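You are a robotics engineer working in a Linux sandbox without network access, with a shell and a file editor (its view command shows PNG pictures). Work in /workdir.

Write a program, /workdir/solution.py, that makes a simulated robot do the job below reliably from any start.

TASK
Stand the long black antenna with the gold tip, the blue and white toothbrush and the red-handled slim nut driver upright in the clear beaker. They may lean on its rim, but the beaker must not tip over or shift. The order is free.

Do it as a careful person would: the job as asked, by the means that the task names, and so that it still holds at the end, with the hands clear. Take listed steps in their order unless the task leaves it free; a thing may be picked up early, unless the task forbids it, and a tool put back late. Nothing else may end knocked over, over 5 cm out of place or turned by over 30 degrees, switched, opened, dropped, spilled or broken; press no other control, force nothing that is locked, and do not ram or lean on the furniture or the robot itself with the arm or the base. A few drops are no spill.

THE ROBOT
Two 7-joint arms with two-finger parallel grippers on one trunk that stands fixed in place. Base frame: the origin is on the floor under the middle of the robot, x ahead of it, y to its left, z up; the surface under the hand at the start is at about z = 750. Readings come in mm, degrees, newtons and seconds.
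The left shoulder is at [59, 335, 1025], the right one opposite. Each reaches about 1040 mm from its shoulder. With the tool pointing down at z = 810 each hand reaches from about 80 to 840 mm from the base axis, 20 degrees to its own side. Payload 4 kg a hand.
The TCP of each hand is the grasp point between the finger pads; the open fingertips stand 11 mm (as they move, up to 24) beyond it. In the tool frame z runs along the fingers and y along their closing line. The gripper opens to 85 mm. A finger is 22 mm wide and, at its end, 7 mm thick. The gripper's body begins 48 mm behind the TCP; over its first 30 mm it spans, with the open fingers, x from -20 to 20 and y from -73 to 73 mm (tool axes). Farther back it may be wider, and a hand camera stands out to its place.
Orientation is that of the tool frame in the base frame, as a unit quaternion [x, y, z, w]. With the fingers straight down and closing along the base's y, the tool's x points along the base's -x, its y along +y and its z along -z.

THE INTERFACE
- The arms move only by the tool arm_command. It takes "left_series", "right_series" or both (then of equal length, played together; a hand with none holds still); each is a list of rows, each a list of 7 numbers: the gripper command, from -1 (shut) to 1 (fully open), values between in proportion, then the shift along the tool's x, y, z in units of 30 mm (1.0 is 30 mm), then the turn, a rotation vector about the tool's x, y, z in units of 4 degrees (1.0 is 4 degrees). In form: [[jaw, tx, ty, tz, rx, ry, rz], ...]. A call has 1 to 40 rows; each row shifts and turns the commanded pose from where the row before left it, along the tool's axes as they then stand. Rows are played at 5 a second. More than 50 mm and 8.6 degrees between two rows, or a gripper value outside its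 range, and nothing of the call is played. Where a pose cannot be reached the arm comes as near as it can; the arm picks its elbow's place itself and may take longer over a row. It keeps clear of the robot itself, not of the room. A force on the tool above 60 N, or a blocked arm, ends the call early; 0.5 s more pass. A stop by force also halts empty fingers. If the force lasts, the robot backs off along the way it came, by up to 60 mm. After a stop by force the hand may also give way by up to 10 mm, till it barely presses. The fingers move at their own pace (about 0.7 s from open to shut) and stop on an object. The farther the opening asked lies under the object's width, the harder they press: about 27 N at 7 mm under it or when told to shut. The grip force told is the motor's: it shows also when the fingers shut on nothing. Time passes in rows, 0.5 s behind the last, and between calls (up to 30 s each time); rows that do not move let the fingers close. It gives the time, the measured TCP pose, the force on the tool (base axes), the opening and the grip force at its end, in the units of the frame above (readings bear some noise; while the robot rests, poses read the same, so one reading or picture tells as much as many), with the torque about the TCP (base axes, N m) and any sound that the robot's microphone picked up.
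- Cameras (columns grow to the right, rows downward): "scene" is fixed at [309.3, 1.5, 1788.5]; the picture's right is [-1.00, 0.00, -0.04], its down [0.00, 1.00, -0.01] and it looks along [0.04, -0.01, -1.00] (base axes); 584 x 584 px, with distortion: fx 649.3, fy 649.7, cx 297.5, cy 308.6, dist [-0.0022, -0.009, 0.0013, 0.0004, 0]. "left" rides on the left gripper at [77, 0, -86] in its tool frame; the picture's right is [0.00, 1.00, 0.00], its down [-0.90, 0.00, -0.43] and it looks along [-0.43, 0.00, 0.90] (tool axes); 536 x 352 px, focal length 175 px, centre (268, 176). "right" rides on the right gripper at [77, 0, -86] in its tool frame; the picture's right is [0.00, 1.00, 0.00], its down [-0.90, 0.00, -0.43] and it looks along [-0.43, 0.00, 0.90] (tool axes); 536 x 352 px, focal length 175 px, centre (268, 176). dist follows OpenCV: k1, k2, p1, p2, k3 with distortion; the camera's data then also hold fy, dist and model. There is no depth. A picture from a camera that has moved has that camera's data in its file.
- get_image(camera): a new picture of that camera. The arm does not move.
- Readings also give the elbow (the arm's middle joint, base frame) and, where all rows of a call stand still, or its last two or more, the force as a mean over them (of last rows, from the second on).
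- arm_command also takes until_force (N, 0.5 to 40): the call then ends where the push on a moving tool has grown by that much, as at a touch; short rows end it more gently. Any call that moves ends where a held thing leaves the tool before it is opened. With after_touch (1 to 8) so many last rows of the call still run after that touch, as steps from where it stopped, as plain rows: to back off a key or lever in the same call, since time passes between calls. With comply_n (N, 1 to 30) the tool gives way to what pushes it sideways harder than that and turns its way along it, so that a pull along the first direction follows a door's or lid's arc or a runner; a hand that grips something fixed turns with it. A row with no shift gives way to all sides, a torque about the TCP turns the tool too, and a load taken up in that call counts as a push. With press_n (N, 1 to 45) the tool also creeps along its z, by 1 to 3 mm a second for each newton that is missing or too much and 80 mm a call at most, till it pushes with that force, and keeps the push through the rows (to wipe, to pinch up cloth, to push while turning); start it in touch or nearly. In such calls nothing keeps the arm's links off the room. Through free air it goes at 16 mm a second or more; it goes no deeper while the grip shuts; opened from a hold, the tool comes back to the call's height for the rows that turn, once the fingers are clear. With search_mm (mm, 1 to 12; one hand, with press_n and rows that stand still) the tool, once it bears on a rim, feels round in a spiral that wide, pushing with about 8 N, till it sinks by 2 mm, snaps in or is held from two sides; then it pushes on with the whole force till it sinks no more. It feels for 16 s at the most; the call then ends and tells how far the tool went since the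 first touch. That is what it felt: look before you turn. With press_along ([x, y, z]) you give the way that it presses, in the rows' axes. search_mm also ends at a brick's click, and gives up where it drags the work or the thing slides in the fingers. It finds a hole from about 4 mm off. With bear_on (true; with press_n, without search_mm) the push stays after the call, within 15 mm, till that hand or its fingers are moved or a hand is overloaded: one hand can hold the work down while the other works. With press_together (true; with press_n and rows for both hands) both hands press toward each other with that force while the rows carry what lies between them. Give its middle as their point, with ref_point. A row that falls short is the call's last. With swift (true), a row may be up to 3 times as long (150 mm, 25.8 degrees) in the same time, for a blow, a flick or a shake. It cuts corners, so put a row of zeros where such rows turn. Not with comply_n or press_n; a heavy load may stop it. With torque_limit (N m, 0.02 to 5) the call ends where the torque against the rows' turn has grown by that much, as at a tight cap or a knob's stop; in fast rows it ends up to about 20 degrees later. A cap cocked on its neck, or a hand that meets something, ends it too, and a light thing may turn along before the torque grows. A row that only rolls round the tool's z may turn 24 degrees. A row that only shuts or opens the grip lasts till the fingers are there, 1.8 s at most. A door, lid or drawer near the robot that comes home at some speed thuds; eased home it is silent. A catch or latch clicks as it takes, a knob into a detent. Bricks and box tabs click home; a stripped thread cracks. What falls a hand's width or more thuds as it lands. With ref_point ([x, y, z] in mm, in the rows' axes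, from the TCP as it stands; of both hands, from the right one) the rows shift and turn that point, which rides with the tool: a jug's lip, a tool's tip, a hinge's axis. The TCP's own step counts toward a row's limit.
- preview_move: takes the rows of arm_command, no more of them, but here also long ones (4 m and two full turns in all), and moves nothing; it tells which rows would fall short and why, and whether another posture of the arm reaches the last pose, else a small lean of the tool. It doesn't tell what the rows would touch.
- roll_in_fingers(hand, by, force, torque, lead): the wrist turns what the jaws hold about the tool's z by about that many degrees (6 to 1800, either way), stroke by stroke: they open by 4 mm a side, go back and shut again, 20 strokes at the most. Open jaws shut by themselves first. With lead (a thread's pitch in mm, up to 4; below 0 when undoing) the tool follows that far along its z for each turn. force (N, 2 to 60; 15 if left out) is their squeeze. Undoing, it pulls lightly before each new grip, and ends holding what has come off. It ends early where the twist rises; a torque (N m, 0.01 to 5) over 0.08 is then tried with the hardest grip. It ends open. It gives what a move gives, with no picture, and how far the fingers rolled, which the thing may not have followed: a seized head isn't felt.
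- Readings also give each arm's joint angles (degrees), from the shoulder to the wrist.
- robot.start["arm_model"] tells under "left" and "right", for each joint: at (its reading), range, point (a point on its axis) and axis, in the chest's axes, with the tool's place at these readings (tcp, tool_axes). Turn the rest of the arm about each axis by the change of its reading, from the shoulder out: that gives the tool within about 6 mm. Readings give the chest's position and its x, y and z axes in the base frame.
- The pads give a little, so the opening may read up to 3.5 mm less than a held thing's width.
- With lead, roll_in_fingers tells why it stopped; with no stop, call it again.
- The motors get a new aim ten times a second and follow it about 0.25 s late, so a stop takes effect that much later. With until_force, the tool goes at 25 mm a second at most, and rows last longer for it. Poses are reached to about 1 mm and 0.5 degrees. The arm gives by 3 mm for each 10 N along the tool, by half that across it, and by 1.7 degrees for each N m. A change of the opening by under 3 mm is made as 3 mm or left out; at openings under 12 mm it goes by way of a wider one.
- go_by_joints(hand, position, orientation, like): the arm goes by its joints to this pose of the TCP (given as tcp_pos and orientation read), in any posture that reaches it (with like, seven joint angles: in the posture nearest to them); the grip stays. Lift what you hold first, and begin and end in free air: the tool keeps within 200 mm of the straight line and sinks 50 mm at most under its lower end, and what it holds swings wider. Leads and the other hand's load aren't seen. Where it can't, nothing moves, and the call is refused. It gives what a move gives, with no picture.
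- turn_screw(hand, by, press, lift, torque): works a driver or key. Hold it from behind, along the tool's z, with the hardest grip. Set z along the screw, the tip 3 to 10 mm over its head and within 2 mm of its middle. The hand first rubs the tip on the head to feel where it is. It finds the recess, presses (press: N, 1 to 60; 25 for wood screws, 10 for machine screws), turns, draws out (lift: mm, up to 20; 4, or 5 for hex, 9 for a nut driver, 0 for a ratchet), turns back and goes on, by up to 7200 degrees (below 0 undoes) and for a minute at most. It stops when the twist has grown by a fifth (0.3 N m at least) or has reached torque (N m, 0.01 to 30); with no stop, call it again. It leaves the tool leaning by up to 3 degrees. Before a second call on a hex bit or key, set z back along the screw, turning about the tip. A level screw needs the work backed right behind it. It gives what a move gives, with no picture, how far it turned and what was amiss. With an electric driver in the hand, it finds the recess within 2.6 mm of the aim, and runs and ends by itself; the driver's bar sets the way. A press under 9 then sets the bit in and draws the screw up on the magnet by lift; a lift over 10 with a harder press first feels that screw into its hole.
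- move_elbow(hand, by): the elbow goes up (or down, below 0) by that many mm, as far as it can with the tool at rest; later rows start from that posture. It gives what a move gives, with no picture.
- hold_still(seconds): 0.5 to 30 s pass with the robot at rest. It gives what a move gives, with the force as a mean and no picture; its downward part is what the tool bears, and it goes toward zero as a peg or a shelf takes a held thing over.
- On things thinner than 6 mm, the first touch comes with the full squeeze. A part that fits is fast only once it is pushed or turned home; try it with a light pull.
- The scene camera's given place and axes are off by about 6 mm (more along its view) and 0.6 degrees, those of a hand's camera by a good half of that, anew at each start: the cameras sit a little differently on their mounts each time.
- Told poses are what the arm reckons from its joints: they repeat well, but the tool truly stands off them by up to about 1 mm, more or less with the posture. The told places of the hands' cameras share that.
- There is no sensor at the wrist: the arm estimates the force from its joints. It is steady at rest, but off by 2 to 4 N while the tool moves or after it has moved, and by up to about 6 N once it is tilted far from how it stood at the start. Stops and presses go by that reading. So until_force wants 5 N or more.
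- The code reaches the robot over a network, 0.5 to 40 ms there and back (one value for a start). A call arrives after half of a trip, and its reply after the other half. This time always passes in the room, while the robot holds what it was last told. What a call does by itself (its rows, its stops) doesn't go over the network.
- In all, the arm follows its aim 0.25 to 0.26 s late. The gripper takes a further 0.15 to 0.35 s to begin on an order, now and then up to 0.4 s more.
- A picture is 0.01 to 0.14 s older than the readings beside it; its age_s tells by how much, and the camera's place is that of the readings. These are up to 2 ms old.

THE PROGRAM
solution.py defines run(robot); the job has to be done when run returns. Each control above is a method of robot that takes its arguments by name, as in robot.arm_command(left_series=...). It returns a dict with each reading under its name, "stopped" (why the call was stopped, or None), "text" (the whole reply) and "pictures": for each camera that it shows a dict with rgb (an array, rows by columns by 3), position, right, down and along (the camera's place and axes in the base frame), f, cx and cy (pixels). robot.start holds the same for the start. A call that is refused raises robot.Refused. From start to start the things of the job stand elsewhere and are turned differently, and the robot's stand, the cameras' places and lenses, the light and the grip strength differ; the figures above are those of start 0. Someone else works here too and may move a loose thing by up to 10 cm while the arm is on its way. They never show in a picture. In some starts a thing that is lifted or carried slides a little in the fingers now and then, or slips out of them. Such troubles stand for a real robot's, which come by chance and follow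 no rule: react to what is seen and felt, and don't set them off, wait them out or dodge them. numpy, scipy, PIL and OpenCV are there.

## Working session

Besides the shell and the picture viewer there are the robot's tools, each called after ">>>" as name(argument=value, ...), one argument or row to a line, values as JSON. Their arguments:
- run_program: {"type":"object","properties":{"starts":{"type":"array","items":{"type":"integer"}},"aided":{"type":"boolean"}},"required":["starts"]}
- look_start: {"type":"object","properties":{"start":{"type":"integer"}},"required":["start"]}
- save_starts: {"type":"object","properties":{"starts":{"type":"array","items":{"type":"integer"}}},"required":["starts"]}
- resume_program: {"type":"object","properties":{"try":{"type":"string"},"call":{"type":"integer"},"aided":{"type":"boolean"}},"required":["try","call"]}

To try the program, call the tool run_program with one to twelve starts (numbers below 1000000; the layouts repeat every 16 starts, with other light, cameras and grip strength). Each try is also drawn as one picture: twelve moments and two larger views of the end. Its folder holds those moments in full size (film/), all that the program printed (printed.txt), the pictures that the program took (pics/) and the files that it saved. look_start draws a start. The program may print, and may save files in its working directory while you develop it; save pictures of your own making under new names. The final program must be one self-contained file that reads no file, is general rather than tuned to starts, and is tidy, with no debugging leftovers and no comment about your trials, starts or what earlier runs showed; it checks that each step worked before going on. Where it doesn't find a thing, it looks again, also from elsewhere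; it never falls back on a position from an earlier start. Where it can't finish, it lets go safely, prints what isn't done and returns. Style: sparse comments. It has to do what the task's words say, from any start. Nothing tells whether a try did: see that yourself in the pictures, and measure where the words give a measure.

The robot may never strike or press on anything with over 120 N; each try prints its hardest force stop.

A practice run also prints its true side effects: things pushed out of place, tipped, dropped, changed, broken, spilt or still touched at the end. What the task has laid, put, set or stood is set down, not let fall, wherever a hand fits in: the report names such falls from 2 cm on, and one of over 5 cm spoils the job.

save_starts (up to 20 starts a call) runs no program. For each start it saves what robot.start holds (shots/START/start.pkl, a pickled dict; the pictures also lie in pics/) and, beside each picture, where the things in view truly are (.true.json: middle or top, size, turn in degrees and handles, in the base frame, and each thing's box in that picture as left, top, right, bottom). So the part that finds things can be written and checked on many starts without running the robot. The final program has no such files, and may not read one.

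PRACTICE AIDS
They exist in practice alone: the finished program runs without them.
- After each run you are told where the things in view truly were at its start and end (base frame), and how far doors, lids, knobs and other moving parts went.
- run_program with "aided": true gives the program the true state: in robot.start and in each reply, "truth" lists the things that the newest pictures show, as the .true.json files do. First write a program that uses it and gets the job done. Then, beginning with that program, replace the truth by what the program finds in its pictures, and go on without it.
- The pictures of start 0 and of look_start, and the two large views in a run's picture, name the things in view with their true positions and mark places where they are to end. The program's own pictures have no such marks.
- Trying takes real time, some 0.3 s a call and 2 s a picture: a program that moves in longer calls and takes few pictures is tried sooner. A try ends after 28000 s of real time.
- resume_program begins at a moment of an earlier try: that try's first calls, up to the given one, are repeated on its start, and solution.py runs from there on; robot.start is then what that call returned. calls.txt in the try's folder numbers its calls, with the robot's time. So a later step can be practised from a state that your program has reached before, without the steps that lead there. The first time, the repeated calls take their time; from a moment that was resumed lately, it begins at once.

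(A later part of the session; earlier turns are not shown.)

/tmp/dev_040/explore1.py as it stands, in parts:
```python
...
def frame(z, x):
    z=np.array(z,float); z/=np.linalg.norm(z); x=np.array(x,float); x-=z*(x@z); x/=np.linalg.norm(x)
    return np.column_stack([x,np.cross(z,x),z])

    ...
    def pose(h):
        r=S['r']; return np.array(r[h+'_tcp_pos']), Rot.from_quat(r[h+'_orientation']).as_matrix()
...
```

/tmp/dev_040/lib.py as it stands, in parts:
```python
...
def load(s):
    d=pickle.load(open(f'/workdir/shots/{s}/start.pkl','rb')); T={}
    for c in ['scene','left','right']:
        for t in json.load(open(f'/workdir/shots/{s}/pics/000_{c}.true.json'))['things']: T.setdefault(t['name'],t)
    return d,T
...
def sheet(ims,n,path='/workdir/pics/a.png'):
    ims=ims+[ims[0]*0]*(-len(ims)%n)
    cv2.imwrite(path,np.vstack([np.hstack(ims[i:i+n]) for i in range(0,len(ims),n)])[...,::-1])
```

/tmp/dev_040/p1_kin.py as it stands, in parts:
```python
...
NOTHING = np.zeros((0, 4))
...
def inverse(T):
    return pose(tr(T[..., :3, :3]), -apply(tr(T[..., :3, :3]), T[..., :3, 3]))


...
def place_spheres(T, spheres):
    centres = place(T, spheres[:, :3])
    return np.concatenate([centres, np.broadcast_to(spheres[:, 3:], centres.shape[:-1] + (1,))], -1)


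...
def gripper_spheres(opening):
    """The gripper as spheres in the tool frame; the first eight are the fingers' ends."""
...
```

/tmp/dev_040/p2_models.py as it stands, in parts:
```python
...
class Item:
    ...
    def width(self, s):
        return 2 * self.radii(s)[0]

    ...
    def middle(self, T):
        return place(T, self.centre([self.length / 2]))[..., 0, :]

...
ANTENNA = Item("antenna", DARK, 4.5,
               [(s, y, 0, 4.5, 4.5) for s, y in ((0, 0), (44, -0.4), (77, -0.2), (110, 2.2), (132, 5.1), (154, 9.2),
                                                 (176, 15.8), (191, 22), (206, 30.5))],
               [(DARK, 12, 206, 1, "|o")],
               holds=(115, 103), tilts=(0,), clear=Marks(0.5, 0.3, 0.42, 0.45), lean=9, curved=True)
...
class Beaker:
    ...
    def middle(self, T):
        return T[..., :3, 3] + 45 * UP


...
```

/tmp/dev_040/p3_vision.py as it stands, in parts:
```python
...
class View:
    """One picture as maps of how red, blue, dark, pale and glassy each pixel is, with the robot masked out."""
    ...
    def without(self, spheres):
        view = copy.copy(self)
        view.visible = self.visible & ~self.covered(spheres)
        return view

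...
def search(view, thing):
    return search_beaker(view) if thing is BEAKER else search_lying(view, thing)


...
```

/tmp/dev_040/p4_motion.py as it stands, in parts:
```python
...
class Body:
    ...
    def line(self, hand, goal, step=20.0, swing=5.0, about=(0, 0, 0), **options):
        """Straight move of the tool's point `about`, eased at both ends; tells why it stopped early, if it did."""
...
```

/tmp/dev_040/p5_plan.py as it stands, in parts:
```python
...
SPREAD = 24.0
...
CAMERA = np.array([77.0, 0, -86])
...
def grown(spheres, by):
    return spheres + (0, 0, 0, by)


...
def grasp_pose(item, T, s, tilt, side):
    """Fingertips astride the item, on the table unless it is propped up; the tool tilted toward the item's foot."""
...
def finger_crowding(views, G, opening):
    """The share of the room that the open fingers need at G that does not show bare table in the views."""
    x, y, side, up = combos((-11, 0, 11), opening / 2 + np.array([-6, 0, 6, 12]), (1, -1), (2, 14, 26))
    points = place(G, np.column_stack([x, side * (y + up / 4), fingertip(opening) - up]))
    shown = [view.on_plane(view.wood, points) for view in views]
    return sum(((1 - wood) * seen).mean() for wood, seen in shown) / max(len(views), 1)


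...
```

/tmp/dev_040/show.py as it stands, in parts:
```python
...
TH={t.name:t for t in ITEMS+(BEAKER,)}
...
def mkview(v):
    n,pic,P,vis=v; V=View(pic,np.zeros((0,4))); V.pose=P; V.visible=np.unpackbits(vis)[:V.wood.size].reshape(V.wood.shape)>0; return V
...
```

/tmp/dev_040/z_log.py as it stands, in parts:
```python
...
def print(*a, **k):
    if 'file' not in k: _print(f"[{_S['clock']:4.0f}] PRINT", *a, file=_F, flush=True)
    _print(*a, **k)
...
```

```bash
cd /workdir; cat dev/p1_kin.py | sed -n 120,226p
```

```text
    centres = place(T, spheres[:, :3])
    return np.concatenate([centres, np.broadcast_to(spheres[:, 3:], centres.shape[:-1] + (1,))], -1)


# ---------------------------------------------------------------- the robot's shape and joints

def finger_swing(opening):
    return np.arccos((opening / 2 - 5.7) / 57.5) - np.arctan2(44, 37)


def fingertip(opening):
    return 57.5 * np.sin(finger_swing(opening) + np.arctan2(44, 37)) - 33.0


def gripper_spheres(opening):
    """The gripper as spheres in the tool frame; the first eight are the fingers' ends."""
    a, tip, y = finger_swing(opening), fingertip(opening), opening / 2
    knuckle = np.array([30.6 + 31.5 * np.cos(a) + 3.8 * np.sin(a), -83.5 + 31.5 * np.sin(a) - 3.8 * np.cos(a)])
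    pin = np.array([y + 25.5, tip - 51])
    ends = [(x, s * (y + 4), z, 6.5) for z in (tip - 6, tip - 17) for s in (1, -1) for x in (5, -5)]
    side = [(y + 6, tip - 29, 8), (y + 12, tip - 41, 10), (y + 3, tip - 50, 12)]
    side += [(*(pin + (knuckle - pin) * t), 10) for t in (0, 0.33, 0.67, 1)] + [(44, -80, 13)]
    links = [(x, s * v, z, r) for v, z, r in side for s in (1, -1) for x in (6, -6)]
    body = [(0, 18, -66, 22), (0, -18, -66, 22), (0, 20, -90, 26), (0, -20, -90, 26), (0, 0, -122, 44)]
    boxes = [(-44, v, z, 18) for v in (11, -11) for z in (-98, -114)] + [(81, 0, -102, 23), (52, 0, -118, 12)]
    wrist = [(58, v, -156, 28) for v in (25, -25)]
    return np.array(ends + links + body + boxes + wrist, float)


class Arm:
    LINKS = [(1, 3, np.linspace(0.15, 1, 7), 58), (3, 5, np.linspace(0.2, 1, 5), 56), (5, 6, [0.3, 0.6, 0.85], 48)]

    def __init__(self, start, hand):
        model = start["arm_model"][hand]
        chest = pose(np.array(start["chest axes"]).T, start["chest position"])
        self.at, self.range = rad(model["at"]), rad(model["range"])
        self.axis = unit(np.array(model["axis"]) @ chest[:3, :3].T)
        self.point = place(chest, np.array(model["point"]))
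        axes = np.array(model["tool_axes"])
        self.tool = chest @ pose(frame(axes[2], axes[0]), model["tcp"])
        points, axes, tool = self.chain(np.zeros(7))
        self.sign = np.sign(dot(axes, np.array([UP, EY] * 3 + [UP])))
        self.upright = tool[:3, :3]
        self.lengths = np.diff([points[1, 2], points[3, 2], points[5, 2], tool[2, 3]])
        self.side = np.sign(self.point[1, 1])

    def chain(self, q):
        R, t = np.broadcast_to(np.eye(3), q.shape[:-1] + (3, 3)), np.zeros(q.shape[:-1] + (3,))
        points, axes = [], []
        for i in range(7):
            points.append(R @ self.point[i] + t)
            axes.append(R @ self.axis[i])
            R = R @ turn(self.axis[i], q[..., i] - self.at[i])
            t = points[-1] - R @ self.point[i]
        return np.stack(points, -2), np.stack(axes, -2), pose(R, t) @ self.tool

    def fk(self, q):
        return self.chain(q)[2]

    def spheres(self, q, hand_spheres):
        points, _, tool = self.chain(q)
        links = [np.concatenate([points[..., a, :] * (1 - t) + points[..., b, :] * t,
                                 np.full(q.shape[:-1] + (1,), r)], -1) for a, b, ts, r in self.LINKS for t in ts]
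        return np.stack(links, -2), place_spheres(tool, hand_spheres)

    def refine(self, q, T, steps=4):
        """The joints nearest to q that reach T, and how far they miss it."""
        for step in range(steps + 1):
            points, axes, tool = self.chain(q)
            error = np.concatenate([T[..., :3, 3] - tool[..., :3, 3],
                                    300 * rotvec(T[..., :3, :3] @ tr(tool[..., :3, :3]))], -1)
            if step == steps:
                return q, norm(error, axis=-1)
            J = tr(np.concatenate([np.cross(axes, tool[..., None, :3, 3] - points), 300 * axes], -1))
            dq = apply(tr(J), np.linalg.solve(J @ tr(J) + 100 * np.eye(6), error[..., None])[..., 0])
            q = q + dq / np.maximum(1, np.abs(dq).max(-1, keepdims=True) / 0.4)

    def postures(self, T):
        """Rough joints (n, k, 7) for poses (n, 4, 4), over elbow swivels and both wrist flips."""
        upper, fore, hand = self.lengths
        swivel, flip = combos(rad(np.arange(-75, 76, 15)), [1, -1])
        reach = (T[:, :3, 3] - hand * T[:, :3, 2] - self.point[1])[:, None]
        span = np.clip(norm(reach, axis=-1, keepdims=True), 150, upper + fore - 0.01)
        along = unit(reach)
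        lift = unit(UP - along * along[..., 2:])
        out = lift * np.cos(swivel)[:, None] + np.cross(along, lift) * np.sin(swivel)[:, None]
        a = (upper ** 2 - fore ** 2 + span ** 2) / (2 * span)
        elbow = a * along + np.sqrt(upper ** 2 - a ** 2) * out
        q1, q2 = np.arctan2(elbow[..., 1], elbow[..., 0]), np.arccos(elbow[..., 2] / upper)
        R = turn(UP, q1) @ turn(EY, q2)
        f = apply(tr(R), unit(span * along - elbow))
        q3, q4 = np.arctan2(f[..., 1], f[..., 0]), np.arccos(np.clip(f[..., 2], -1, 1))
        W = tr(R @ turn(UP, q3) @ turn(EY, q4)) @ T[:, None, :3, :3] @ self.upright.T
        q5 = np.arctan2(flip * W[..., 1, 2], flip * W[..., 0, 2])
        q6 = flip * np.arccos(np.clip(W[..., 2, 2], -1, 1))
        q7 = np.arctan2(flip * W[..., 2, 1], -flip * W[..., 2, 0])
        return np.stack([q1, q2, q3, q4, q5, q6, q7], -1) * self.sign

    def margin(self, q):
        return np.minimum(q - self.range[:, 0], self.range[:, 1] - q).min(-1)

    def strain(self, q):
        """Grows toward the joints' ends and a straight wrist, elbow or shoulder; infinite beyond them."""
        room = np.degrees(np.concatenate([q - self.range[:, 0], self.range[:, 1] - q, q[..., [3]] - rad(8),
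                                          np.abs(q[..., [1, 5]]) + rad(3)], -1))
        cost = (np.maximum(0, 1 - room / 28) ** 2).sum(-1) * 3 + 0.15 * q[..., 2] ** 2
        return np.where(room.min(-1) > 4, cost, np.inf)
```

```bash
cd /workdir/runs/041_start383/pics; python -c "
from PIL import Image
n=['122_left','128_left','130_left','133_left','136_left','140_left','142_left','155_left','157_left']
W=Image.new('RGB',(536*3,352*3))
for i,k in enumerate(n): W.paste(Image.open(k+'.png'),(536*(i%3),352*(i//3)))
W.save('/tmp/m383.png')
"
```

```text
(no output)
```

View /tmp/m383.png

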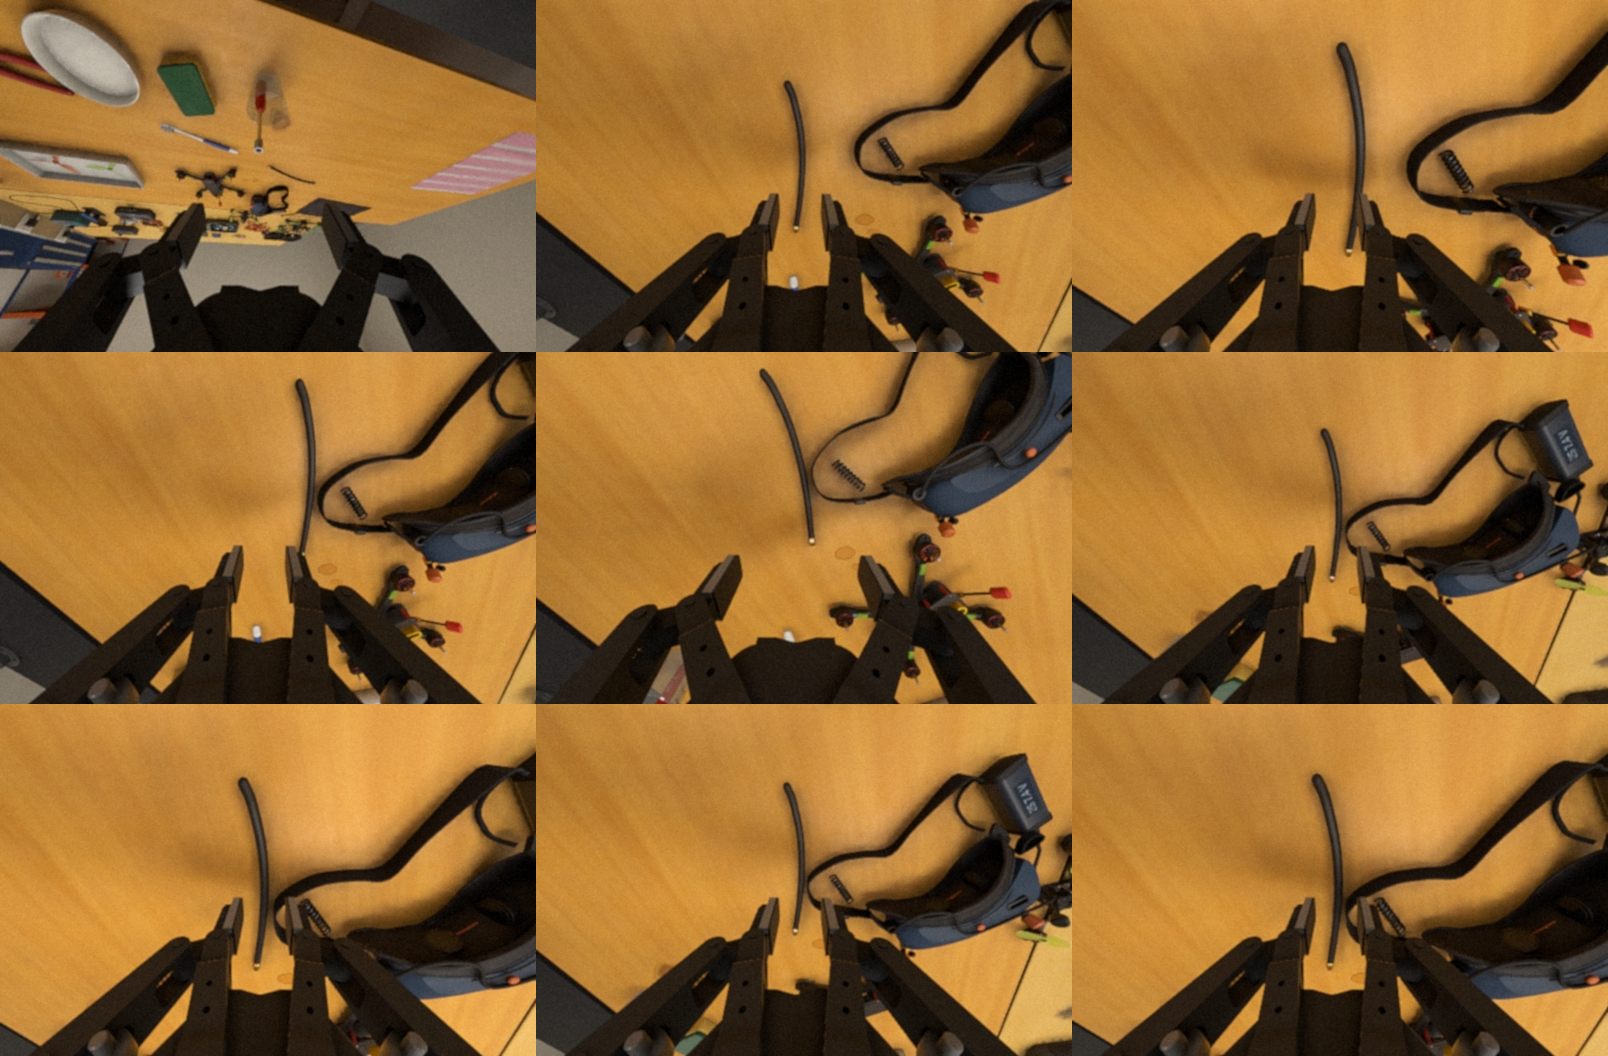

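```bash
cd /workdir; cat dev/p3_vision.py
```

```text
# ---------------------------------------------------------------- seeing

BEAKER_SEEN, UPRIGHT_SEEN = 0.2, 0.2


class View:
    """One picture as maps of how red, blue, dark, pale and glassy each pixel is, with the robot masked out."""

    def __init__(self, picture, hidden, mount=np.eye(4)):
        self.picture = picture
        self.told = pose(np.array([picture[k] for k in ("right", "down", "along")]).T, picture["position"])
        self.pose = self.told @ mount
        self.f = picture["f"]
        v, u = np.mgrid[1:picture["rgb"].shape[0]:3, 1:picture["rgb"].shape[1]:3]
        self.rays = unit(np.stack([(u - picture["cx"]) / self.f, (v - picture["cy"]) / self.f, 1 + 0 * u], -1))
        rgb = self.balanced(cv2.GaussianBlur(picture["rgb"].astype(np.float32), (0, 0), 0.5))
        r, g, b = np.moveaxis(rgb, -1, 0)
        total, bright, tint = r + g + b + 30, rgb.max(-1), b / (r + 10)
        lit = np.clip((bright - 60) / 40, 0, 1)
        self.maps = np.clip(np.stack([np.minimum(r - 2 * g + b, 1.2 * (r - b)) / total / 0.45,
                                      ((b - r) / total + 0.12) / 0.3,
                                      (185 - bright) / 115,
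                                      (tint - 0.35) / 0.45 * lit,
                                      (tint - 0.22) / 0.5 * lit]), 0, 1)
        self.wood = (np.abs(g / (r + 1) - 0.7) < 0.13) & (tint < 0.6) & (bright > 95)
        self.foreign = np.clip(np.maximum(205 - r, b - 85) / 90, 0, 1)
        self.visible = ~self.covered(hidden)

    def balanced(self, rgb):
        """The picture with clipped red restored, scaled so that the bare table has the same colour in every camera."""
        r, g, b = np.moveaxis(rgb, -1, 0)
        r += np.clip((r - 240) / 10, 0, 1) * np.maximum(0, g + 0.75 * (g - b) - r)
        eye, rays = self.pose[:3, 3], self.rays @ self.pose[:3, :3].T
        ahead = eye[0] + rays[..., 0] * (TABLE - eye[2]) / np.minimum(rays[..., 2], -1e-3)
        yellowish = (r > 0.8 * g) & (r < 2.2 * g) & (np.minimum(r, g) > 1.25 * b) & (r > 80)
        wood = rgb[1::3, 1::3][yellowish[1::3, 1::3] & (ahead > 230) & (ahead < 900)]
        return rgb * ((215, 150, 65) / np.median(wood, 0)).astype(np.float32) if len(wood) > 50 else rgb

    def for_upright(self):
        """The view for the shaded faces of upright things: anything unlike the table counts too."""
        view = copy.copy(self)
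        view.maps = self.maps.copy()
        view.maps[BLUE:GLASS] = 0.4 * self.maps[BLUE:GLASS] + 0.6 * self.foreign
        return view

    def without(self, spheres):
        view = copy.copy(self)
        view.visible = self.visible & ~self.covered(spheres)
        return view

    def trued(self, seen, true):
        """The view turned about its eye, so that what appeared at `seen` lies at `true`."""
        view, eye = copy.copy(self), self.pose[:3, 3]
        view.pose = pose(rot(np.cross(unit(seen - eye), unit(true - eye))) @ self.pose[:3, :3], eye)
        return view

    def covered(self, spheres):
        centres = place(inverse(self.pose), spheres[:, :3])
        far = norm(centres, axis=1) > spheres[:, 3] + 20
        hit = in_line(self.rays, centres[far], spheres[far, 3])
        return cv2.resize(hit.astype(np.uint8), self.wood.shape[::-1], interpolation=cv2.INTER_NEAREST) > 0

    def pixels(self, local):
        depth = np.maximum(local[..., 2], 1.0)
        x, y = local[..., 0] / depth, local[..., 1] / depth
        if "dist" in self.picture:
            k1, k2, p1, p2, k3 = self.picture["dist"]
            r2 = np.minimum(x * x + y * y, 1.0)
            s = 1 + r2 * (k1 + r2 * (k2 + r2 * k3))
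            x, y = x * s + 2 * p1 * x * y + p2 * (r2 + 2 * x * x), y * s + p1 * (r2 + 2 * y * y) + 2 * p2 * x * y
        return self.picture["cx"] - 0.5 + self.f * x, self.picture["cy"] - 0.5 + self.picture.get("fy", self.f) * y

    def sample(self, image, u, v):
        u, v = (np.clip(c, -9, 2000).astype(np.float32) for c in (u, v))
        shape = (-1, u.shape[-1])
        return cv2.remap(image, u.reshape(shape), v.reshape(shape), cv2.INTER_LINEAR).reshape(u.shape)

    def sees(self, u, v):
        return self.sample(self.visible.astype(np.float32), u, v) > 0.99

    def on_plane(self, image, points):
        u, v = self.pixels(place(inverse(self.pose), points))
        return self.sample(image.astype(np.float32), u, v), self.sees(u, v)

    def contrast(self, edges, T, blur=1.0):
        """For poses T (n, 4, 4): each edge element's colour step from inside to outside, and whether it is in view."""
        T = inverse(self.pose) @ T
        centre, along = place(T, edges[:, :3]), edges[:, 3:6] @ tr(T[:, :3, :3])
        side, wide, tall, colour, _, depth = edges[:, 6:].T
        ray = unit(centre)
        across = unit(np.cross(along, ray))
        end = (side == 0)[:, None]
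        normal = np.where(end, np.cross(ray, across), across * side[:, None])
        upness = np.minimum(dot(across, T[:, None, :3, 2]) ** 2, 1)
        radius = np.where(side == 0, wide, np.sqrt(wide ** 2 * (1 - upness) + tall ** 2 * upness))
        facing = -unit(ray - along * dot(ray, along)[..., None])
        edge = centre + normal * radius[..., None] + facing * (tall * (side == 0))[:, None]
        (u, v), (u1, v1) = self.pixels(edge), self.pixels(edge + normal)
        scale = np.maximum(np.hypot(u1 - u, v1 - v), 1e-3)
        steps = np.maximum(blur * np.array([-2.2, -0.8, 0.8, 2.2])[:, None, None], -depth * scale)
        u, v = u + steps * (u1 - u) / scale, v + steps * (v1 - v) / scale
        seen = self.sees(u[1:3], v[1:3]).all(0) & (centre[..., 2] > 25)
        values = np.zeros(u.shape, np.float32)
        for c in np.unique(colour):
            values[..., colour == c] = self.sample(self.maps[int(c)], u[..., colour == c], v[..., colour == c])
        step = (values[0] + values[1] - values[2] - values[3]) / 2
        return np.where(colour == GLASS, np.clip(step * 4, -0.5, 1), step), seen


def quality(views, edges, T):
    """The mean colour step over the outline that is in view, and the largest share of it in one view."""
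    total = weight = share = 0
    for view in views:
        step, seen = view.contrast(edges, T[None])
        w = seen[0] * edges[:, 10]
        total, weight, share = total + w @ step[0], weight + w.sum(), max(share, w.sum() / edges[:, 10].sum())
    return total / max(weight, 1e-6), share


def fit(views, edges, make, start, spread, pull=0.0, rounds=9, count=160, penalty=lambda T: 0):
    """Cross-entropy search for the parameters whose pose make(parameters) lays the outline on the pictures."""
    rng = np.random.default_rng(0)
    start, spread = np.array(start, float), np.array(spread, float)
    shown = [view.contrast(edges, make(start[None]))[1] for view in views]
    best, cover = start, np.diag(spread ** 2)
    for k in range(rounds):
        tries = best + rng.standard_normal((count, len(start))) @ np.linalg.cholesky(cover).T
        tries[0] = best
        T = make(tries)
        score = -pull * (((tries - start) / spread) ** 2).sum(1) - penalty(T)
        for view, was_seen in zip(views, shown):
            if was_seen.any():
                step, seen = view.contrast(edges, T, 1 + max(0.0, 1 - 0.35 * k))
                score = score + np.where(seen, step, 0.25) @ (was_seen[0] * edges[:, 10]) / edges[:, 10].sum()
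        elite = tries[np.argsort(-score)[:count // 10]]
        offsets = elite - best
        best = elite[:count // 20].mean(0)
        cover = 0.15 * cover + 0.45 * np.cov(elite.T) + 0.4 * offsets.T @ offsets / len(elite)
    return make(best[None])[0]


def nudged(T, pivot):
    """Parameters (shift, turn about the pivot), both in T's own axes, to poses."""
    def make(p):
        R = rot(p[:, 3:6])
        return T @ pose(R, pivot - R @ pivot + p[:, :3])
    return make


def fit_mount(views, tool):
    """How a hand's camera sits on its mount, from where the open fingertips appear in its pictures."""
    nominal = inverse(views[-1].told) @ tool
    middle = place(nominal, np.zeros((1, 3)))[0]
    bare = View(views[0].picture, NOTHING)
    bare.pose, bare.maps = np.eye(4), np.min([v.maps for v in views], 0)
    seen = nominal
    for spread in ([3, 3, 3, 0.001, 0.001, 0.006], [1, 1, 1, 0.001, 0.001, 0.006]):
        shift = nudged(np.eye(4), middle)
        seen = fit([bare], FINGERTIP_EDGES, lambda p, T=seen: shift(p) @ T, np.zeros(6), spread, 0.002, 12, 400)
    return nominal @ inverse(seen), quality([bare], FINGERTIP_EDGES, seen)[0]


def fit_lying(views, item, T, spread=3.0):
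    """The pose after a shift and a turn on the table."""
    middle = item.middle(T)

    def make(p):
        return pose(turn(UP, p[:, 2]), middle + p * (1, 1, 0)) @ shifted(T, -middle)

    return fit(views, item.edges, make, np.zeros(3), (spread, spread, spread / 70))


def beaker_pose(xy):
    xy = np.asarray(xy, float)[..., :2]
    return pose(np.eye(3), np.concatenate([xy, np.full(xy.shape[:-1] + (1,), TABLE)], -1))


def fit_beaker(views, T, spread=3.0):
    return fit(views, BEAKER.edges, beaker_pose, T[:2, 3], (spread, spread), rounds=8, count=100)


def table_grid(cell, z, bounds=(130, 900, -700, 600)):
    x, y = np.meshgrid(np.arange(bounds[0], bounds[1], cell), np.arange(bounds[2], bounds[3], cell), indexing="ij")
    return np.stack([x, y, np.full(x.shape, TABLE + z)], -1)


def peaks(score, count, apart):
    score, found = score.copy(), []
    for _ in range(count):
        i, j = np.unravel_index(np.argmax(score), score.shape)
        found.append((i, j))
        score[max(0, i - apart):i + apart, max(0, j - apart):j + apart] = -np.inf
    return found


def search_lying(view, item, count=3):
    """Likely poses of a lying item in one picture as (rating, pose), from its outline swept over the table."""
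    cell, half = 2.5, 46
    grid = table_grid(cell, item.rest)
    image, seen = view.on_plane(view.maps[item.colour], grid)
    narrow = cv2.morphologyEx(image, cv2.MORPH_TOPHAT, cv2.getStructuringElement(cv2.MORPH_ELLIPSE, (13, 13)))
    ridge = np.where(seen, narrow - cv2.blur(narrow, (11, 11)), 0).astype(np.float32)
    edges = item.edges[(item.edges[:, 9] == item.colour) & (item.edges[:, 6] == 1)]
    s = np.arange(edges[0, 0] - 4, edges[-1, 0] + 4, 1.0)
    yaws, flips = combos(rad(np.arange(0, 360, 5)), [0, 1] if item.curved else [0])
    best, which = np.full(image.shape, -1.0), np.zeros(image.shape, int)
    for k, (yaw, flip) in enumerate(zip(yaws, flips)):
        cells = np.round(place(item.lying(0, 0, yaw, flip), item.centre(s))[:, :2] / cell).astype(int) + half
        kernel = np.zeros((2 * half + 1, 2 * half + 1), np.float32)
        np.add.at(kernel, tuple(cells.T), 1 / len(s))
        score = cv2.filter2D(ridge, -1, kernel, borderType=cv2.BORDER_CONSTANT)
        which[score > best] = k
        best = np.maximum(best, score)
    found = []
    for i, j in peaks(best, count, 30):
        T = item.lying(*grid[i, j, :2], yaws[which[i, j]], flips[which[i, j]])
        guesses = [T, reversed_guess(item, T)]
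        guesses += [item.on_edge(guess, side) for guess in guesses for side in (1, -1) if item.flattened]
        fits = [rated([view], item.edges, fit_lying([view], item, guess, 4)) for guess in guesses]
        found.append(max(fits, key=lambda f: f[0] + 0.04 * abs(f[1][2, 2])))
    return found


def reversed_guess(item, T):
    """The pose with the item's coloured part in the same place, end for end."""
    s = item.edges[item.edges[:, 9] == item.colour, 0]
    a, b = item.centre([s.min(), s.max()])
    axis = np.cross(UP, unit(b - a)) if item.curved else UP
    return nudged(T, (a + b) / 2)(np.r_[0, 0, 0, axis * np.pi][None])[0]


def rated(views, edges, T):
    step, share = quality(views, edges, T)
    return step * np.sqrt(share), T


def search_beaker(view, count=6):
    cell = 2.0
    score = 0
    for z, rings in ((FLOOR_Z, ((10, 0.3), (23.5, 0.7), (30.5, -1))), (RIM_Z, ((32.7, 1), (28, -0.5), (37, -0.5)))):
        grid = table_grid(cell, z)
        image, seen = view.on_plane(view.maps[GLASS], grid)
        radius = cell * np.hypot(*np.mgrid[-22:23, -22:23])
        kernel = sum(w * (k := np.exp(-(radius - r) ** 2 / 3)) / k.sum() for r, w in rings)
        score = score + cv2.filter2D(np.where(seen, np.minimum(image, 0.6), 0.2).astype(np.float32), -1, kernel)
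    return [rated([view], BEAKER.edges, fit_beaker([view], beaker_pose(grid[cell_index])))
            for cell_index in peaks(score, count, 15)]


def search(view, thing):
    return search_beaker(view) if thing is BEAKER else search_lying(view, thing)


def refit(views, thing, T, spread=3.0):
    return fit_beaker(views, T, spread) if thing is BEAKER else fit_lying(views, thing, T, spread)


def leads(views, thing):
    """Where on the table the thing may be, best first, by how well all the views agree."""
    ranked = []
    for _, T in sorted((lead for view in views for lead in search(view, thing)), key=lambda lead: -lead[0]):
        T = refit(views, thing, T, 5)
        if all(norm(thing.middle(T) - thing.middle(seen)) > 25 for _, seen in ranked):
            step, share = np.transpose([quality([v], thing.edges, refit([v], thing, T, 5)) for v in views])
            ranked.append((step @ share / (share.sum() + 0.4), T))
    return sorted(ranked, key=lambda lead: -lead[0])


def evenness(view, thing, T):
    """The colour step along the weakest part of the thing's main outline."""
    step, seen = view.contrast(thing.edges, T[None])
    main = seen[0] & (thing.edges[:, 10] >= 0.7)
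    return np.quantile(step[0, main], 0.15) if main.sum() > 8 else 0.0


def presence(views, item, T, rating):
    """How sure it is that an item fitted behind the glass is there: by its outline, and its colour in the best view.

    Colour that is better explained by such an item lying on the table does not count."""
    for _, lead in leads(views, item):
        if agreement(views, item.edges, lead) > rating + 0.08:
            views = [view.without(grown(place_spheres(lead, item.spheres), 3)) for view in views]
            break
    band = place(T, item.edges[item.edges[:, 9] == item.colour, :3])
    band = band[band[:, 2] > min(TABLE + 40, band[:, 2].mean())]
    return rating + max(np.quantile(np.prod(v.on_plane(v.maps[item.colour], band), 0), 0.6) for v in views) / 4


def scores(views, edges, T, blur):
    total = np.zeros(len(T))
    for view in views:
        for i in range(0, len(T), 1000):
            step, seen = view.contrast(edges, T[i:i + 1000], blur)
            total[i:i + 1000] += np.where(seen, step, 0.1) @ edges[:, 10]
    return total


def agreement(views, edges, T):
    """The colour step over the whole outline, mostly by the view that shows it worst; hidden parts count little."""
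    steps = [scores([view], edges, T[None], 1.0)[0] / edges[:, 10].sum() for view in views]
    return (np.mean(steps) + min(steps)) / 2


def fit_resting(views, item, flat):
    """(rating, pose) of an item that may be propped up on something, from its flat fit in the first view."""
    ends = item.centre([0, item.length])
    chord = pose(frame(ends[1] - ends[0], UP), ends.mean(0))

    def make(p):
        a, b = p[:, :3], p[:, 3:6]
        return pose(frame(b - a, UP) @ turn(UP, p[:, 6]), (a + b) / 2) @ inverse(chord)

    def sunk(T):
        return short_of(lowest(place_spheres(T, item.spheres)), TABLE - 4, 12)

    found, asides, heights = [], np.arange(-15, 16, 5) if item.curved else (-4, 0, 4), np.arange(0, 57, 8)
    for guess in (flat, reversed_guess(item, flat)):
        *offsets, roll = combos(asides, heights, asides, heights, rad(np.arange(0, 360, 45 if item.curved else 90)))
        tries = []
        for end, aside, height in zip(place(guess, ends), offsets[::2], offsets[1::2]):
            sight = views[0].pose[:3, 3] - end
            tries.append(end + aside[:, None] * guess[:3, 1] + height[:, None] * sight / sight[2])
        tries = np.column_stack(tries + [roll])
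        order = np.argsort(sunk(make(tries)) * 40 - scores(views, item.edges, make(tries), 2.0))
        spread = [4] * 6 + [0.3 if item.curved else 0.1]
        found += [fit(views, item.edges, make, p, spread, 0.001, 14, 300, sunk) for p in tries[order[:12:4]]]
    return max(((agreement(views, item.edges, T), T) for T in found), key=lambda f: f[0])


def evidence(view, edges, T):
    """The colour step summed along the outline, by the length that each part of it has in the picture."""
    step, seen = view.contrast(edges, T[None])
    rays = place(T, edges[:, :3]) - view.pose[:3, 3]
    lengths = norm(np.cross(rays, edges[:, 3:6] @ T[:3, :3].T), axis=1) / dot(rays, rays)
    return (seen[0] * (step[0] - 0.1)) @ (lengths * edges[:, 10])


def fit_held(view, item, tool, hold, wide=False):
    """The pose of an item between the pads: it may have slid, turned about their closing line or rolled."""
    def make(p):
        s, x, depth, pitch, roll = p.T
        pads = pose(turn(EY, pitch) @ turn(EX, roll), np.column_stack([x, 0 * x, depth]))
        return tool @ pads @ inverse(item.section(s))

    places = np.arange(4, item.length, 1.0)
    gripped = places[np.argmin(norm(place(hold, item.centre(places)), axis=1))]
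    P = hold @ item.section(gripped)
    pitch, roll = np.arctan2(-P[2, 0], P[0, 0]), np.arctan2(-P[1, 2], P[1, 1])
    starts = [(gripped, P[0, 3], P[2, 3], pitch, roll)]
    if wide:
        tries = np.column_stack(combos(places[places > min(gripped, item.best_hold) - 45][::6], [0],
                                       np.arange(-46, 21, 6), pitch + rad(np.arange(-92, 93, 4)),
                                       roll + rad(np.arange(0, 360, 45 if item.curved else 360))))
        best = np.argsort(-scores([view], item.edges[::2], make(tries), 2.0))[:600]
        starts += sorted(tries[best], key=lambda p: -evidence(view, item.edges, make(p[None])[0]))[:24:4]
    spread = (3, 0.5, 2, 0.04, 0.2 if item.curved else 0.01)
    found = [fit([view], item.edges, make, p, spread, 0.003, 12, 240) for p in starts]
    return max(found, key=lambda T: evidence(view, item.edges, T))


def fit_standing(views, item, beaker, guess=None):
    """(rating, pose in the beaker) of an item that stands in it, near a guess or anywhere."""
    def make(p):
        return beaker @ standing_pose(item, p[:, :2], np.hypot(p[:, 2], p[:, 3]), np.arctan2(p[:, 3], p[:, 2]), p[:, 4])

    def through_wall(T):
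        return short_of(wall_gap(item, inverse(beaker) @ T), -3, 12)

    if guess is None:
        x, y, way = combos(*[np.arange(-21, 22, 7.0)] * 2, rad(np.arange(0, 360, 6)))
        inside = np.hypot(x, y) < FLOOR_RADIUS - 3
        foot, way = np.column_stack([x, y])[inside], way[inside]
        lean = lean_to_rim(item, foot, way, 0 * way, 0)
        rolls = rad(np.arange(0, 360, 45)) if item.curved else [-np.pi / 2]
        tries = [np.column_stack([foot, heading(way)[:, :2] * (share * lean)[:, None], 0 * way + roll])
                 for roll in rolls for share in ([1] if item.curved else [1, 0.6, 0.1])]
        order = np.argsort(-np.concatenate([scores(views, item.edges, make(p), 2.0) for p in tries]))
        starts = np.vstack(tries)[order[:24:4]]
    else:
        axis = guess[:3, 0]
        lean, way = np.arccos(axis[2]), np.arctan2(axis[1], axis[0])
        foot = place(guess, item.spheres[:1, :3])[0, :2]
        side = standing_pose(item, foot, lean, way, 0.0)[:3, :3].T @ guess[:3, 1]
        starts = [np.r_[foot, heading(way)[:2] * lean, np.arctan2(side[2], side[1])]]
    spread = (3, 3, 0.04, 0.04, 0.3 if item.curved else 0.1)
    found = [fit(views, item.edges, make, p, spread, 0.001, 12, 240, through_wall) for p in starts]
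    rating, T = max(((agreement(views, item.edges, T) - through_wall(T), T) for T in found), key=lambda f: f[0])
    return rating, inverse(beaker) @ T


def fit_across(views, item, beaker):
    """(rating, pose) of an item that lies across the beaker's rim."""
    along, aside, yaw, flip = combos(np.arange(-40, 41, 10), np.arange(-28, 29, 4), rad(np.arange(0, 360, 6)),
                                     [0, 1] if item.curved else [0])
    x, y, _ = (beaker[:3, 3] + heading(yaw) * along[:, None] + heading(yaw + np.pi / 2) * aside[:, None]).T
    tries = shifted(item.lying(x, y, yaw, flip), RIM_Z * UP)
    order = np.argsort(-scores(views, item.edges[::2], tries, 2.0))
    found = [fit_lying(views, item, T, 4) for T in tries[order[:12:4]]]
    return max(((agreement(views, item.edges, T), T) for T in found), key=lambda f: f[0])


def has_moved(view, item, beaker, T):
    """Whether one view clearly shows a standing item elsewhere than at T."""
    rating, seen = max((fit_standing([view], item, beaker, guess) for guess in (T, None)), key=lambda f: f[0])
    old, new = (place(beaker @ P, item.spheres[:, :3]) - view.pose[:3, 3] for P in (T, seen))
    aside = norm(np.cross(unit(old), new), axis=1).max()
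    return aside > 16 and rating > agreement([view], item.edges, beaker @ T) + 0.25
```

```bash
cd /workdir/dev; cat lib.py show.py ed.py brief.sh; grep -n "dropped" p*.py
```

```text
import pickle,json,time,glob,sys,os
for f in sorted(glob.glob('/workdir/dev/p[0-9]_*.py')): exec(compile(open(f).read(),f,'exec'))
np.set_printoptions(precision=2,suppress=True,linewidth=170)
class Fake:
    class Refused(Exception): pass
    def __init__(s,start): s.start=start
def load(s):
    d=pickle.load(open(f'/workdir/shots/{s}/start.pkl','rb')); T={}
    for c in ['scene','left','right']:
        for t in json.load(open(f'/workdir/shots/{s}/pics/000_{c}.true.json'))['things']: T.setdefault(t['name'],t)
    return d,T
TN={'nut driver':'nut driver','toothbrush':'toothbrush','antenna':'long antenna'}
def true_lying(it,t):
    yaw=rad(t['yaw']); c=np.array(t['centre'],float)
    if it.curved: yaw+=np.pi; c=c-np.cross(UP,heading(yaw))*16
    return it.lying(c[0],c[1],yaw)
def draw(view,items,k=3,half=70,centre=None,mask=False):
    u,v=view.pixels(place(inverse(view.pose),np.array([centre]))); u,v=int(u[0]),int(v[0])
    rgb=view.picture['rgb'].copy()
    if mask: rgb[~view.visible]=rgb[~view.visible]//2+np.uint8([0,0,90])
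    u=int(np.clip(u,0,rgb.shape[1]));v=int(np.clip(v,0,rgb.shape[0]))
    im=cv2.copyMakeBorder(rgb,half,half,half,half,0)[v:v+2*half,u:u+2*half]
    im=cv2.resize(im,None,fx=k,fy=k,interpolation=cv2.INTER_CUBIC)
    for e,T in items:
        T=inverse(view.pose)@T; c=place(T,e[:,:3]); al=e[:,3:6]@T[:3,:3].T; ray=unit(c); ac=unit(np.cross(al,ray))
        n=np.where(e[:,6:7]==0,np.cross(ray,ac),ac*e[:,6:7]); up=(ac@T[:3,2])**2
        r=np.where(e[:,6]==0,e[:,7],np.sqrt(e[:,7]**2*(1-up)+e[:,8]**2*up))
        for a,b in zip(*view.pixels(c+n*r[:,None])):
            if abs(a)<3000 and abs(b)<3000: cv2.circle(im,(int((a-u+half+.5)*k),int((b-v+half+.5)*k)),1,(0,255,0),-1)
    return im
def sheet(ims,n,path='/workdir/pics/a.png'):
    ims=ims+[ims[0]*0]*(-len(ims)%n)
    cv2.imwrite(path,np.vstack([np.hstack(ims[i:i+n]) for i in range(0,len(ims),n)])[...,::-1])
exec(open('/workdir/dev/lib.py').read())
TH={t.name:t for t in ITEMS+(BEAKER,)}
def recs(run): return pickle.load(open(glob.glob(f'/workdir/runs/{run}/rec.pkl')[0],'rb'))
def mkview(v):
    n,pic,P,vis=v; V=View(pic,np.zeros((0,4))); V.pose=P; V.visible=np.unpackbits(vis)[:V.wood.size].reshape(V.wood.shape)>0; return V
if __name__=='__main__':
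    R=recs(sys.argv[1]); ims=[]
    if len(sys.argv)==2: print([(i,r[0],r[1]) for i,r in enumerate(R)]); sys.exit()
    half=int(os.environ.get('H',130)); k=float(os.environ.get('K',2))
    for i in sys.argv[2:]:
        tag,n,views,things=R[int(i)]
        for v in views:
            V=mkview(v); th=[(TH[nm].edges,T) for nm,T in things]
            c=TH[things[0][0]].middle(things[0][1]) if things else V.pose[:3,3]+200*V.pose[:3,2]
            im=draw(V,[] if os.environ.get('RAW') else th,k,half,c,True); cv2.putText(im,f'{i} {tag} #{v[0]}',(4,14),0,.5,(255,255,0),1); ims.append(im)
    sheet(ims,int(os.environ.get('N',min(len(ims),4 if len(ims)>6 or len(ims)==4 else 3))))
def sub(p, pairs):
    p='/workdir/dev/'+p; s=open(p).read()
    for a,b in pairs:
        assert s.count(a)==1,(p,s.count(a),a)
        s=s.replace(a,b)
    open(p,'w').write(s)
def block(p,start,end,new):
    p='/workdir/dev/'+p; s=open(p).read(); assert s.count(start)==1,(s.count(start),start)
    i=s.index(start); j=s.index(end,i+len(start)) if end else len(s)
    open(p,'w').write(s[:i]+new+s[j:])
#!/bin/bash
for f in /workdir/runs/$1/log.txt; do echo "== $f"; grep -E "$2" $f | sed -E 's/ \([0-9.]+s (#[0-9]+)\)/ \1/' | cut -c1-${3:-170}; done
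p5_plan.py:126:        self.bearings, self.lost, self.unsure, self.dropped = {}, set(), False, {}
p5_plan.py:201:        views = [view.without(grown(place_spheres(T, item.spheres), 2)) for view in self.dropped.get(item, ())]
p6_job.py:97:        """(rating, pose) of a dropped item, flat or propped, from this view and one more from aside."""
p6_job.py:116:        self.world.dropped[item] = views
p6_job.py:121:        dismissed, dropped = [], self.world.dropped
p6_job.py:131:                    if view and (thing in dropped or (dropped and again and thing is not BEAKER)):
p6_job.py:202:                world.lying[item], world.dropped[item] = across, views
p6_job.py:208:                world.dropped[item] = ()
p6_job.py:443:            self.world.dropped[self.held.item] = ()
```

```bash
cd /workdir/dev; cat > /tmp/crowd.py <<'EOF'
import sys; sys.argv=['x']
__name__='m'
exec(open('/workdir/dev/show.py').read())
out=[]
for d in sorted(glob.glob('/workdir/runs/0[34][059]_*/rec.pkl')):
    R=pickle.load(open(d,'rb')); done=set(); line=[]
    for tag,n,views,things in R:
        if tag=='recog' and things[0][0]!='beaker' and things[0][0] not in done:
            it=TH[things[0][0]]; T=things[0][1]; done.add(it.name)
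            V=mkview(views[0]).without(grown(place_spheres(T,it.spheres),2))
            c=[finger_crowding([V],grasp_pose(it,T,s,0,1),it.width(s)+SPREAD) for s in it.holds]
            line.append(f"{it.name[:3]} "+'/'.join(f'{x:.2f}' for x in c))
    print(d.split('/')[3],' '.join(line))
EOF
OMP_NUM_THREADS=1 python /tmp/crowd.py; cat /workdir/runs/041_start383/pics/136_left.json | head -c 600
```

```text
030_start209 nut 0.00/0.00 ant 0.00/0.00 too 0.00/0.00
030_start306 nut 0.00/0.00 ant 0.00/0.00 too 0.00/0.00
030_start307 nut 0.00/0.00 ant 0.00/0.00 too 0.00/0.00
030_start311 nut 0.00/0.00 ant 0.00/0.00 too 0.00/0.00
030_start317 nut 0.00/0.00 ant 0.00/0.00 too 0.00/0.00
030_start321 nut 0.00/0.00 ant 0.00/0.00 too 0.00/0.00
030_start5020 nut 0.00/0.00 ant 0.00/0.00 too 0.00/0.00
030_start5040 nut 0.00/0.00 ant 0.00/0.00 too 0.00/0.00
030_start5049 nut 0.00/0.00 ant 0.00/0.00 too 0.00/0.00
030_start5063 nut 0.00/0.00 ant 0.00/0.00 too 0.00/0.00
030_start5067 nut 0.00/0.00 ant 0.00/0.00 too 0.00/0.00
030_start5079 nut 0.00/0.00 ant 0.00/0.00 too 0.00/0.00
035_start339 nut 0.00/0.00 ant 0.00/0.00 too 0.00/0.00
035_start344 nut 0.00/0.00 ant 0.00/0.00 too 0.00/0.00
035_start346 nut 0.00/0.00 ant 0.00/0.00 too 0.00/0.00
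035_start351 nut 0.00/0.00 ant 0.00/0.00 too 0.00/0.00
035_start352 nut 0.00/0.00 ant 0.00/0.00 too 0.00/0.00
035_start353 nut 0.00/0.00 ant 0.00/0.00 too 0.00/0.00
035_start354 nut 0.00/0.00 ant 0.00/0.00 too 0.00/0.00
035_start355 nut 0.00/0.00 ant 0.00/0.00 too 0.00/0.00
035_start356 nut 0.00/0.00 ant 0.00/0.00 too 0.00/0.00
035_start357 nut 0.00/0.00 ant 0.00/0.00 too 0.00/0.00
039_start358 nut 0.00/0.00 ant 0.00/0.00 too 0.00/0.00
039_start359 nut 0.00/0.00 ant 0.00/0.00 too 0.00/0.00
039_start360 nut 0.00/0.00 ant 0.00/0.00 too 0.00/0.00
039_start361 nut 0.01/0.00 ant 0.00/0.00 too 0.00/0.00
039_start362 nut 0.00/0.00 ant 0.00/0.00 too 0.00/0.00
039_start363 nut 0.00/0.00 ant 0.00/0.00 too 0.00/0.00
039_start364 nut 0.00/0.00 ant 0.00/0.00 too 0.00/0.00
039_start365 nut 0.00/0.00 ant 0.00/0.00 too 0.00/0.00
039_start366 nut 0.00/0.00 ant 0.00/0.00 too 0.00/0.00
039_start367 nut 0.00/0.00 ant 0.00/0.00 too 0.00/0.00
039_start368 nut 0.00/0.00 ant 0.00/0.00 too 0.00/0.00
039_start369 nut 0.00/0.00 ant 0.00/0.00 too 0.00/0.00
040_start370 nut 0.00/0.00 ant 0.00/0.00 too 0.00/0.00
040_start371 nut 0.00/0.00 ant 0.00/0.00 too 0.00/0.00
040_start372 nut 0.00/0.00 ant 0.00/0.00 too 0.00/0.00
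040_start373 nut 0.00/0.00 ant 0.00/0.00 too 0.00/0.00
040_start374 nut 0.00/0.00 ant 0.00/0.00 too 0.00/0.00
040_start375 nut 0.00/0.00 ant 0.00/0.00 too 0.00/0.00
040_start376 nut 0.00/0.00 ant 0.00/0.00 too 0.00/0.00
040_start377 nut 0.00/0.00 ant 0.00/0.00 too 0.00/0.00
040_start378 nut 0.00/0.00 ant 0.00/0.00 too 0.00/0.00
040_start379 nut 0.00/0.00 ant 0.00/0.00 too 0.00/0.00
040_start380 nut 0.00/0.00 ant 0.00/0.00 too 0.00/0.00
040_start381 nut 0.00/0.00 ant 0.00/0.00 too 0.00/0.00
{"position": [661.3, 130.2, 970.6], "right": [0.868, -0.4966, -0.0002], "down": [-0.4708, -0.8232, 0.3173], "along": [-0.1577, -0.2754, -0.9483], "f": 174.7, "cx": 268.0, "cy": 176.0, "age_s": 0.123}
```

```bash
cd /workdir/dev; cat > /tmp/c383.py <<'EOF'
exec(open('/workdir/dev/lib.py').read())
def pic(p):
    d=json.load(open(p+'.json')); d['rgb']=cv2.imread(p+'.png')[...,::-1].copy()
    for k in ('position','right','down','along'): d[k]=np.array(d[k])
    return d
def view(p,w):
    d=pic(p); V=View(d,NOTHING); 
    Rc=np.array([[0,1,0],[-0.9,0,-0.43],[-0.43,0,0.9]]).T
    tool=V.told@inverse(pose(frame(Rc[:,2],Rc[:,0]),CAMERA))
    return View(d,place_spheres(tool,gripper_spheres(w)))
if __name__=='__main__':
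  ims=[]
  for name,w in (('133_left',33),('136_left',85),('140_left',33),('142_left',33)):
    V=view('/workdir/runs/041_start383/pics/'+name,w)
    q,T=max(search(V,ANTENNA),key=lambda f:f[0]); it=ANTENNA
    W=V.without(grown(place_spheres(T,it.spheres),2))
    print(name,round(q,2),it.middle(T),' '.join(f'{s}:{finger_crowding([W],grasp_pose(it,T,s,0,1),it.width(s)+SPREAD):.2f}' for s in [103,115]+list(range(14,194,12))))
    im=W.picture['rgb'].copy(); im[~W.wood]=(255,0,255); im[~W.visible]//=2; ims.append(im)
  sheet(ims,2)
EOF
OMP_NUM_THREADS=1 python /tmp/c383.py
```

```text
133_left 0.61 [656.43 128.39 754.5 ] 103:0.13 115:0.19 14:0.02 26:0.04 38:0.02 50:0.01 62:0.07 74:0.09 86:0.10 98:0.15 110:0.20 122:0.15 134:0.07 146:0.00 158:0.00 170:0.00 182:0.00
136_left 0.56 [660.11 137.25 754.5 ] 103:0.04 115:0.02 14:0.00 26:0.00 38:0.00 50:0.04 62:0.05 74:0.05 86:0.03 98:0.05 110:0.03 122:0.01 134:0.00 146:0.00 158:0.00 170:0.00 182:0.00
140_left 0.58 [661.   139.72 754.5 ] 103:0.18 115:0.15 14:0.00 26:0.00 38:0.02 50:0.10 62:0.14 74:0.13 86:0.10 98:0.14 110:0.17 122:0.11 134:0.01 146:0.00 158:0.00 170:0.00 182:0.00
142_left 0.55 [658.23 128.93 754.5 ] 103:0.21 115:0.28 14:0.05 26:0.00 38:0.00 50:0.03 62:0.08 74:0.14 86:0.13 98:0.17 110:0.25 122:0.26 134:0.13 146:0.03 158:0.00 170:0.00 182:0.00
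```

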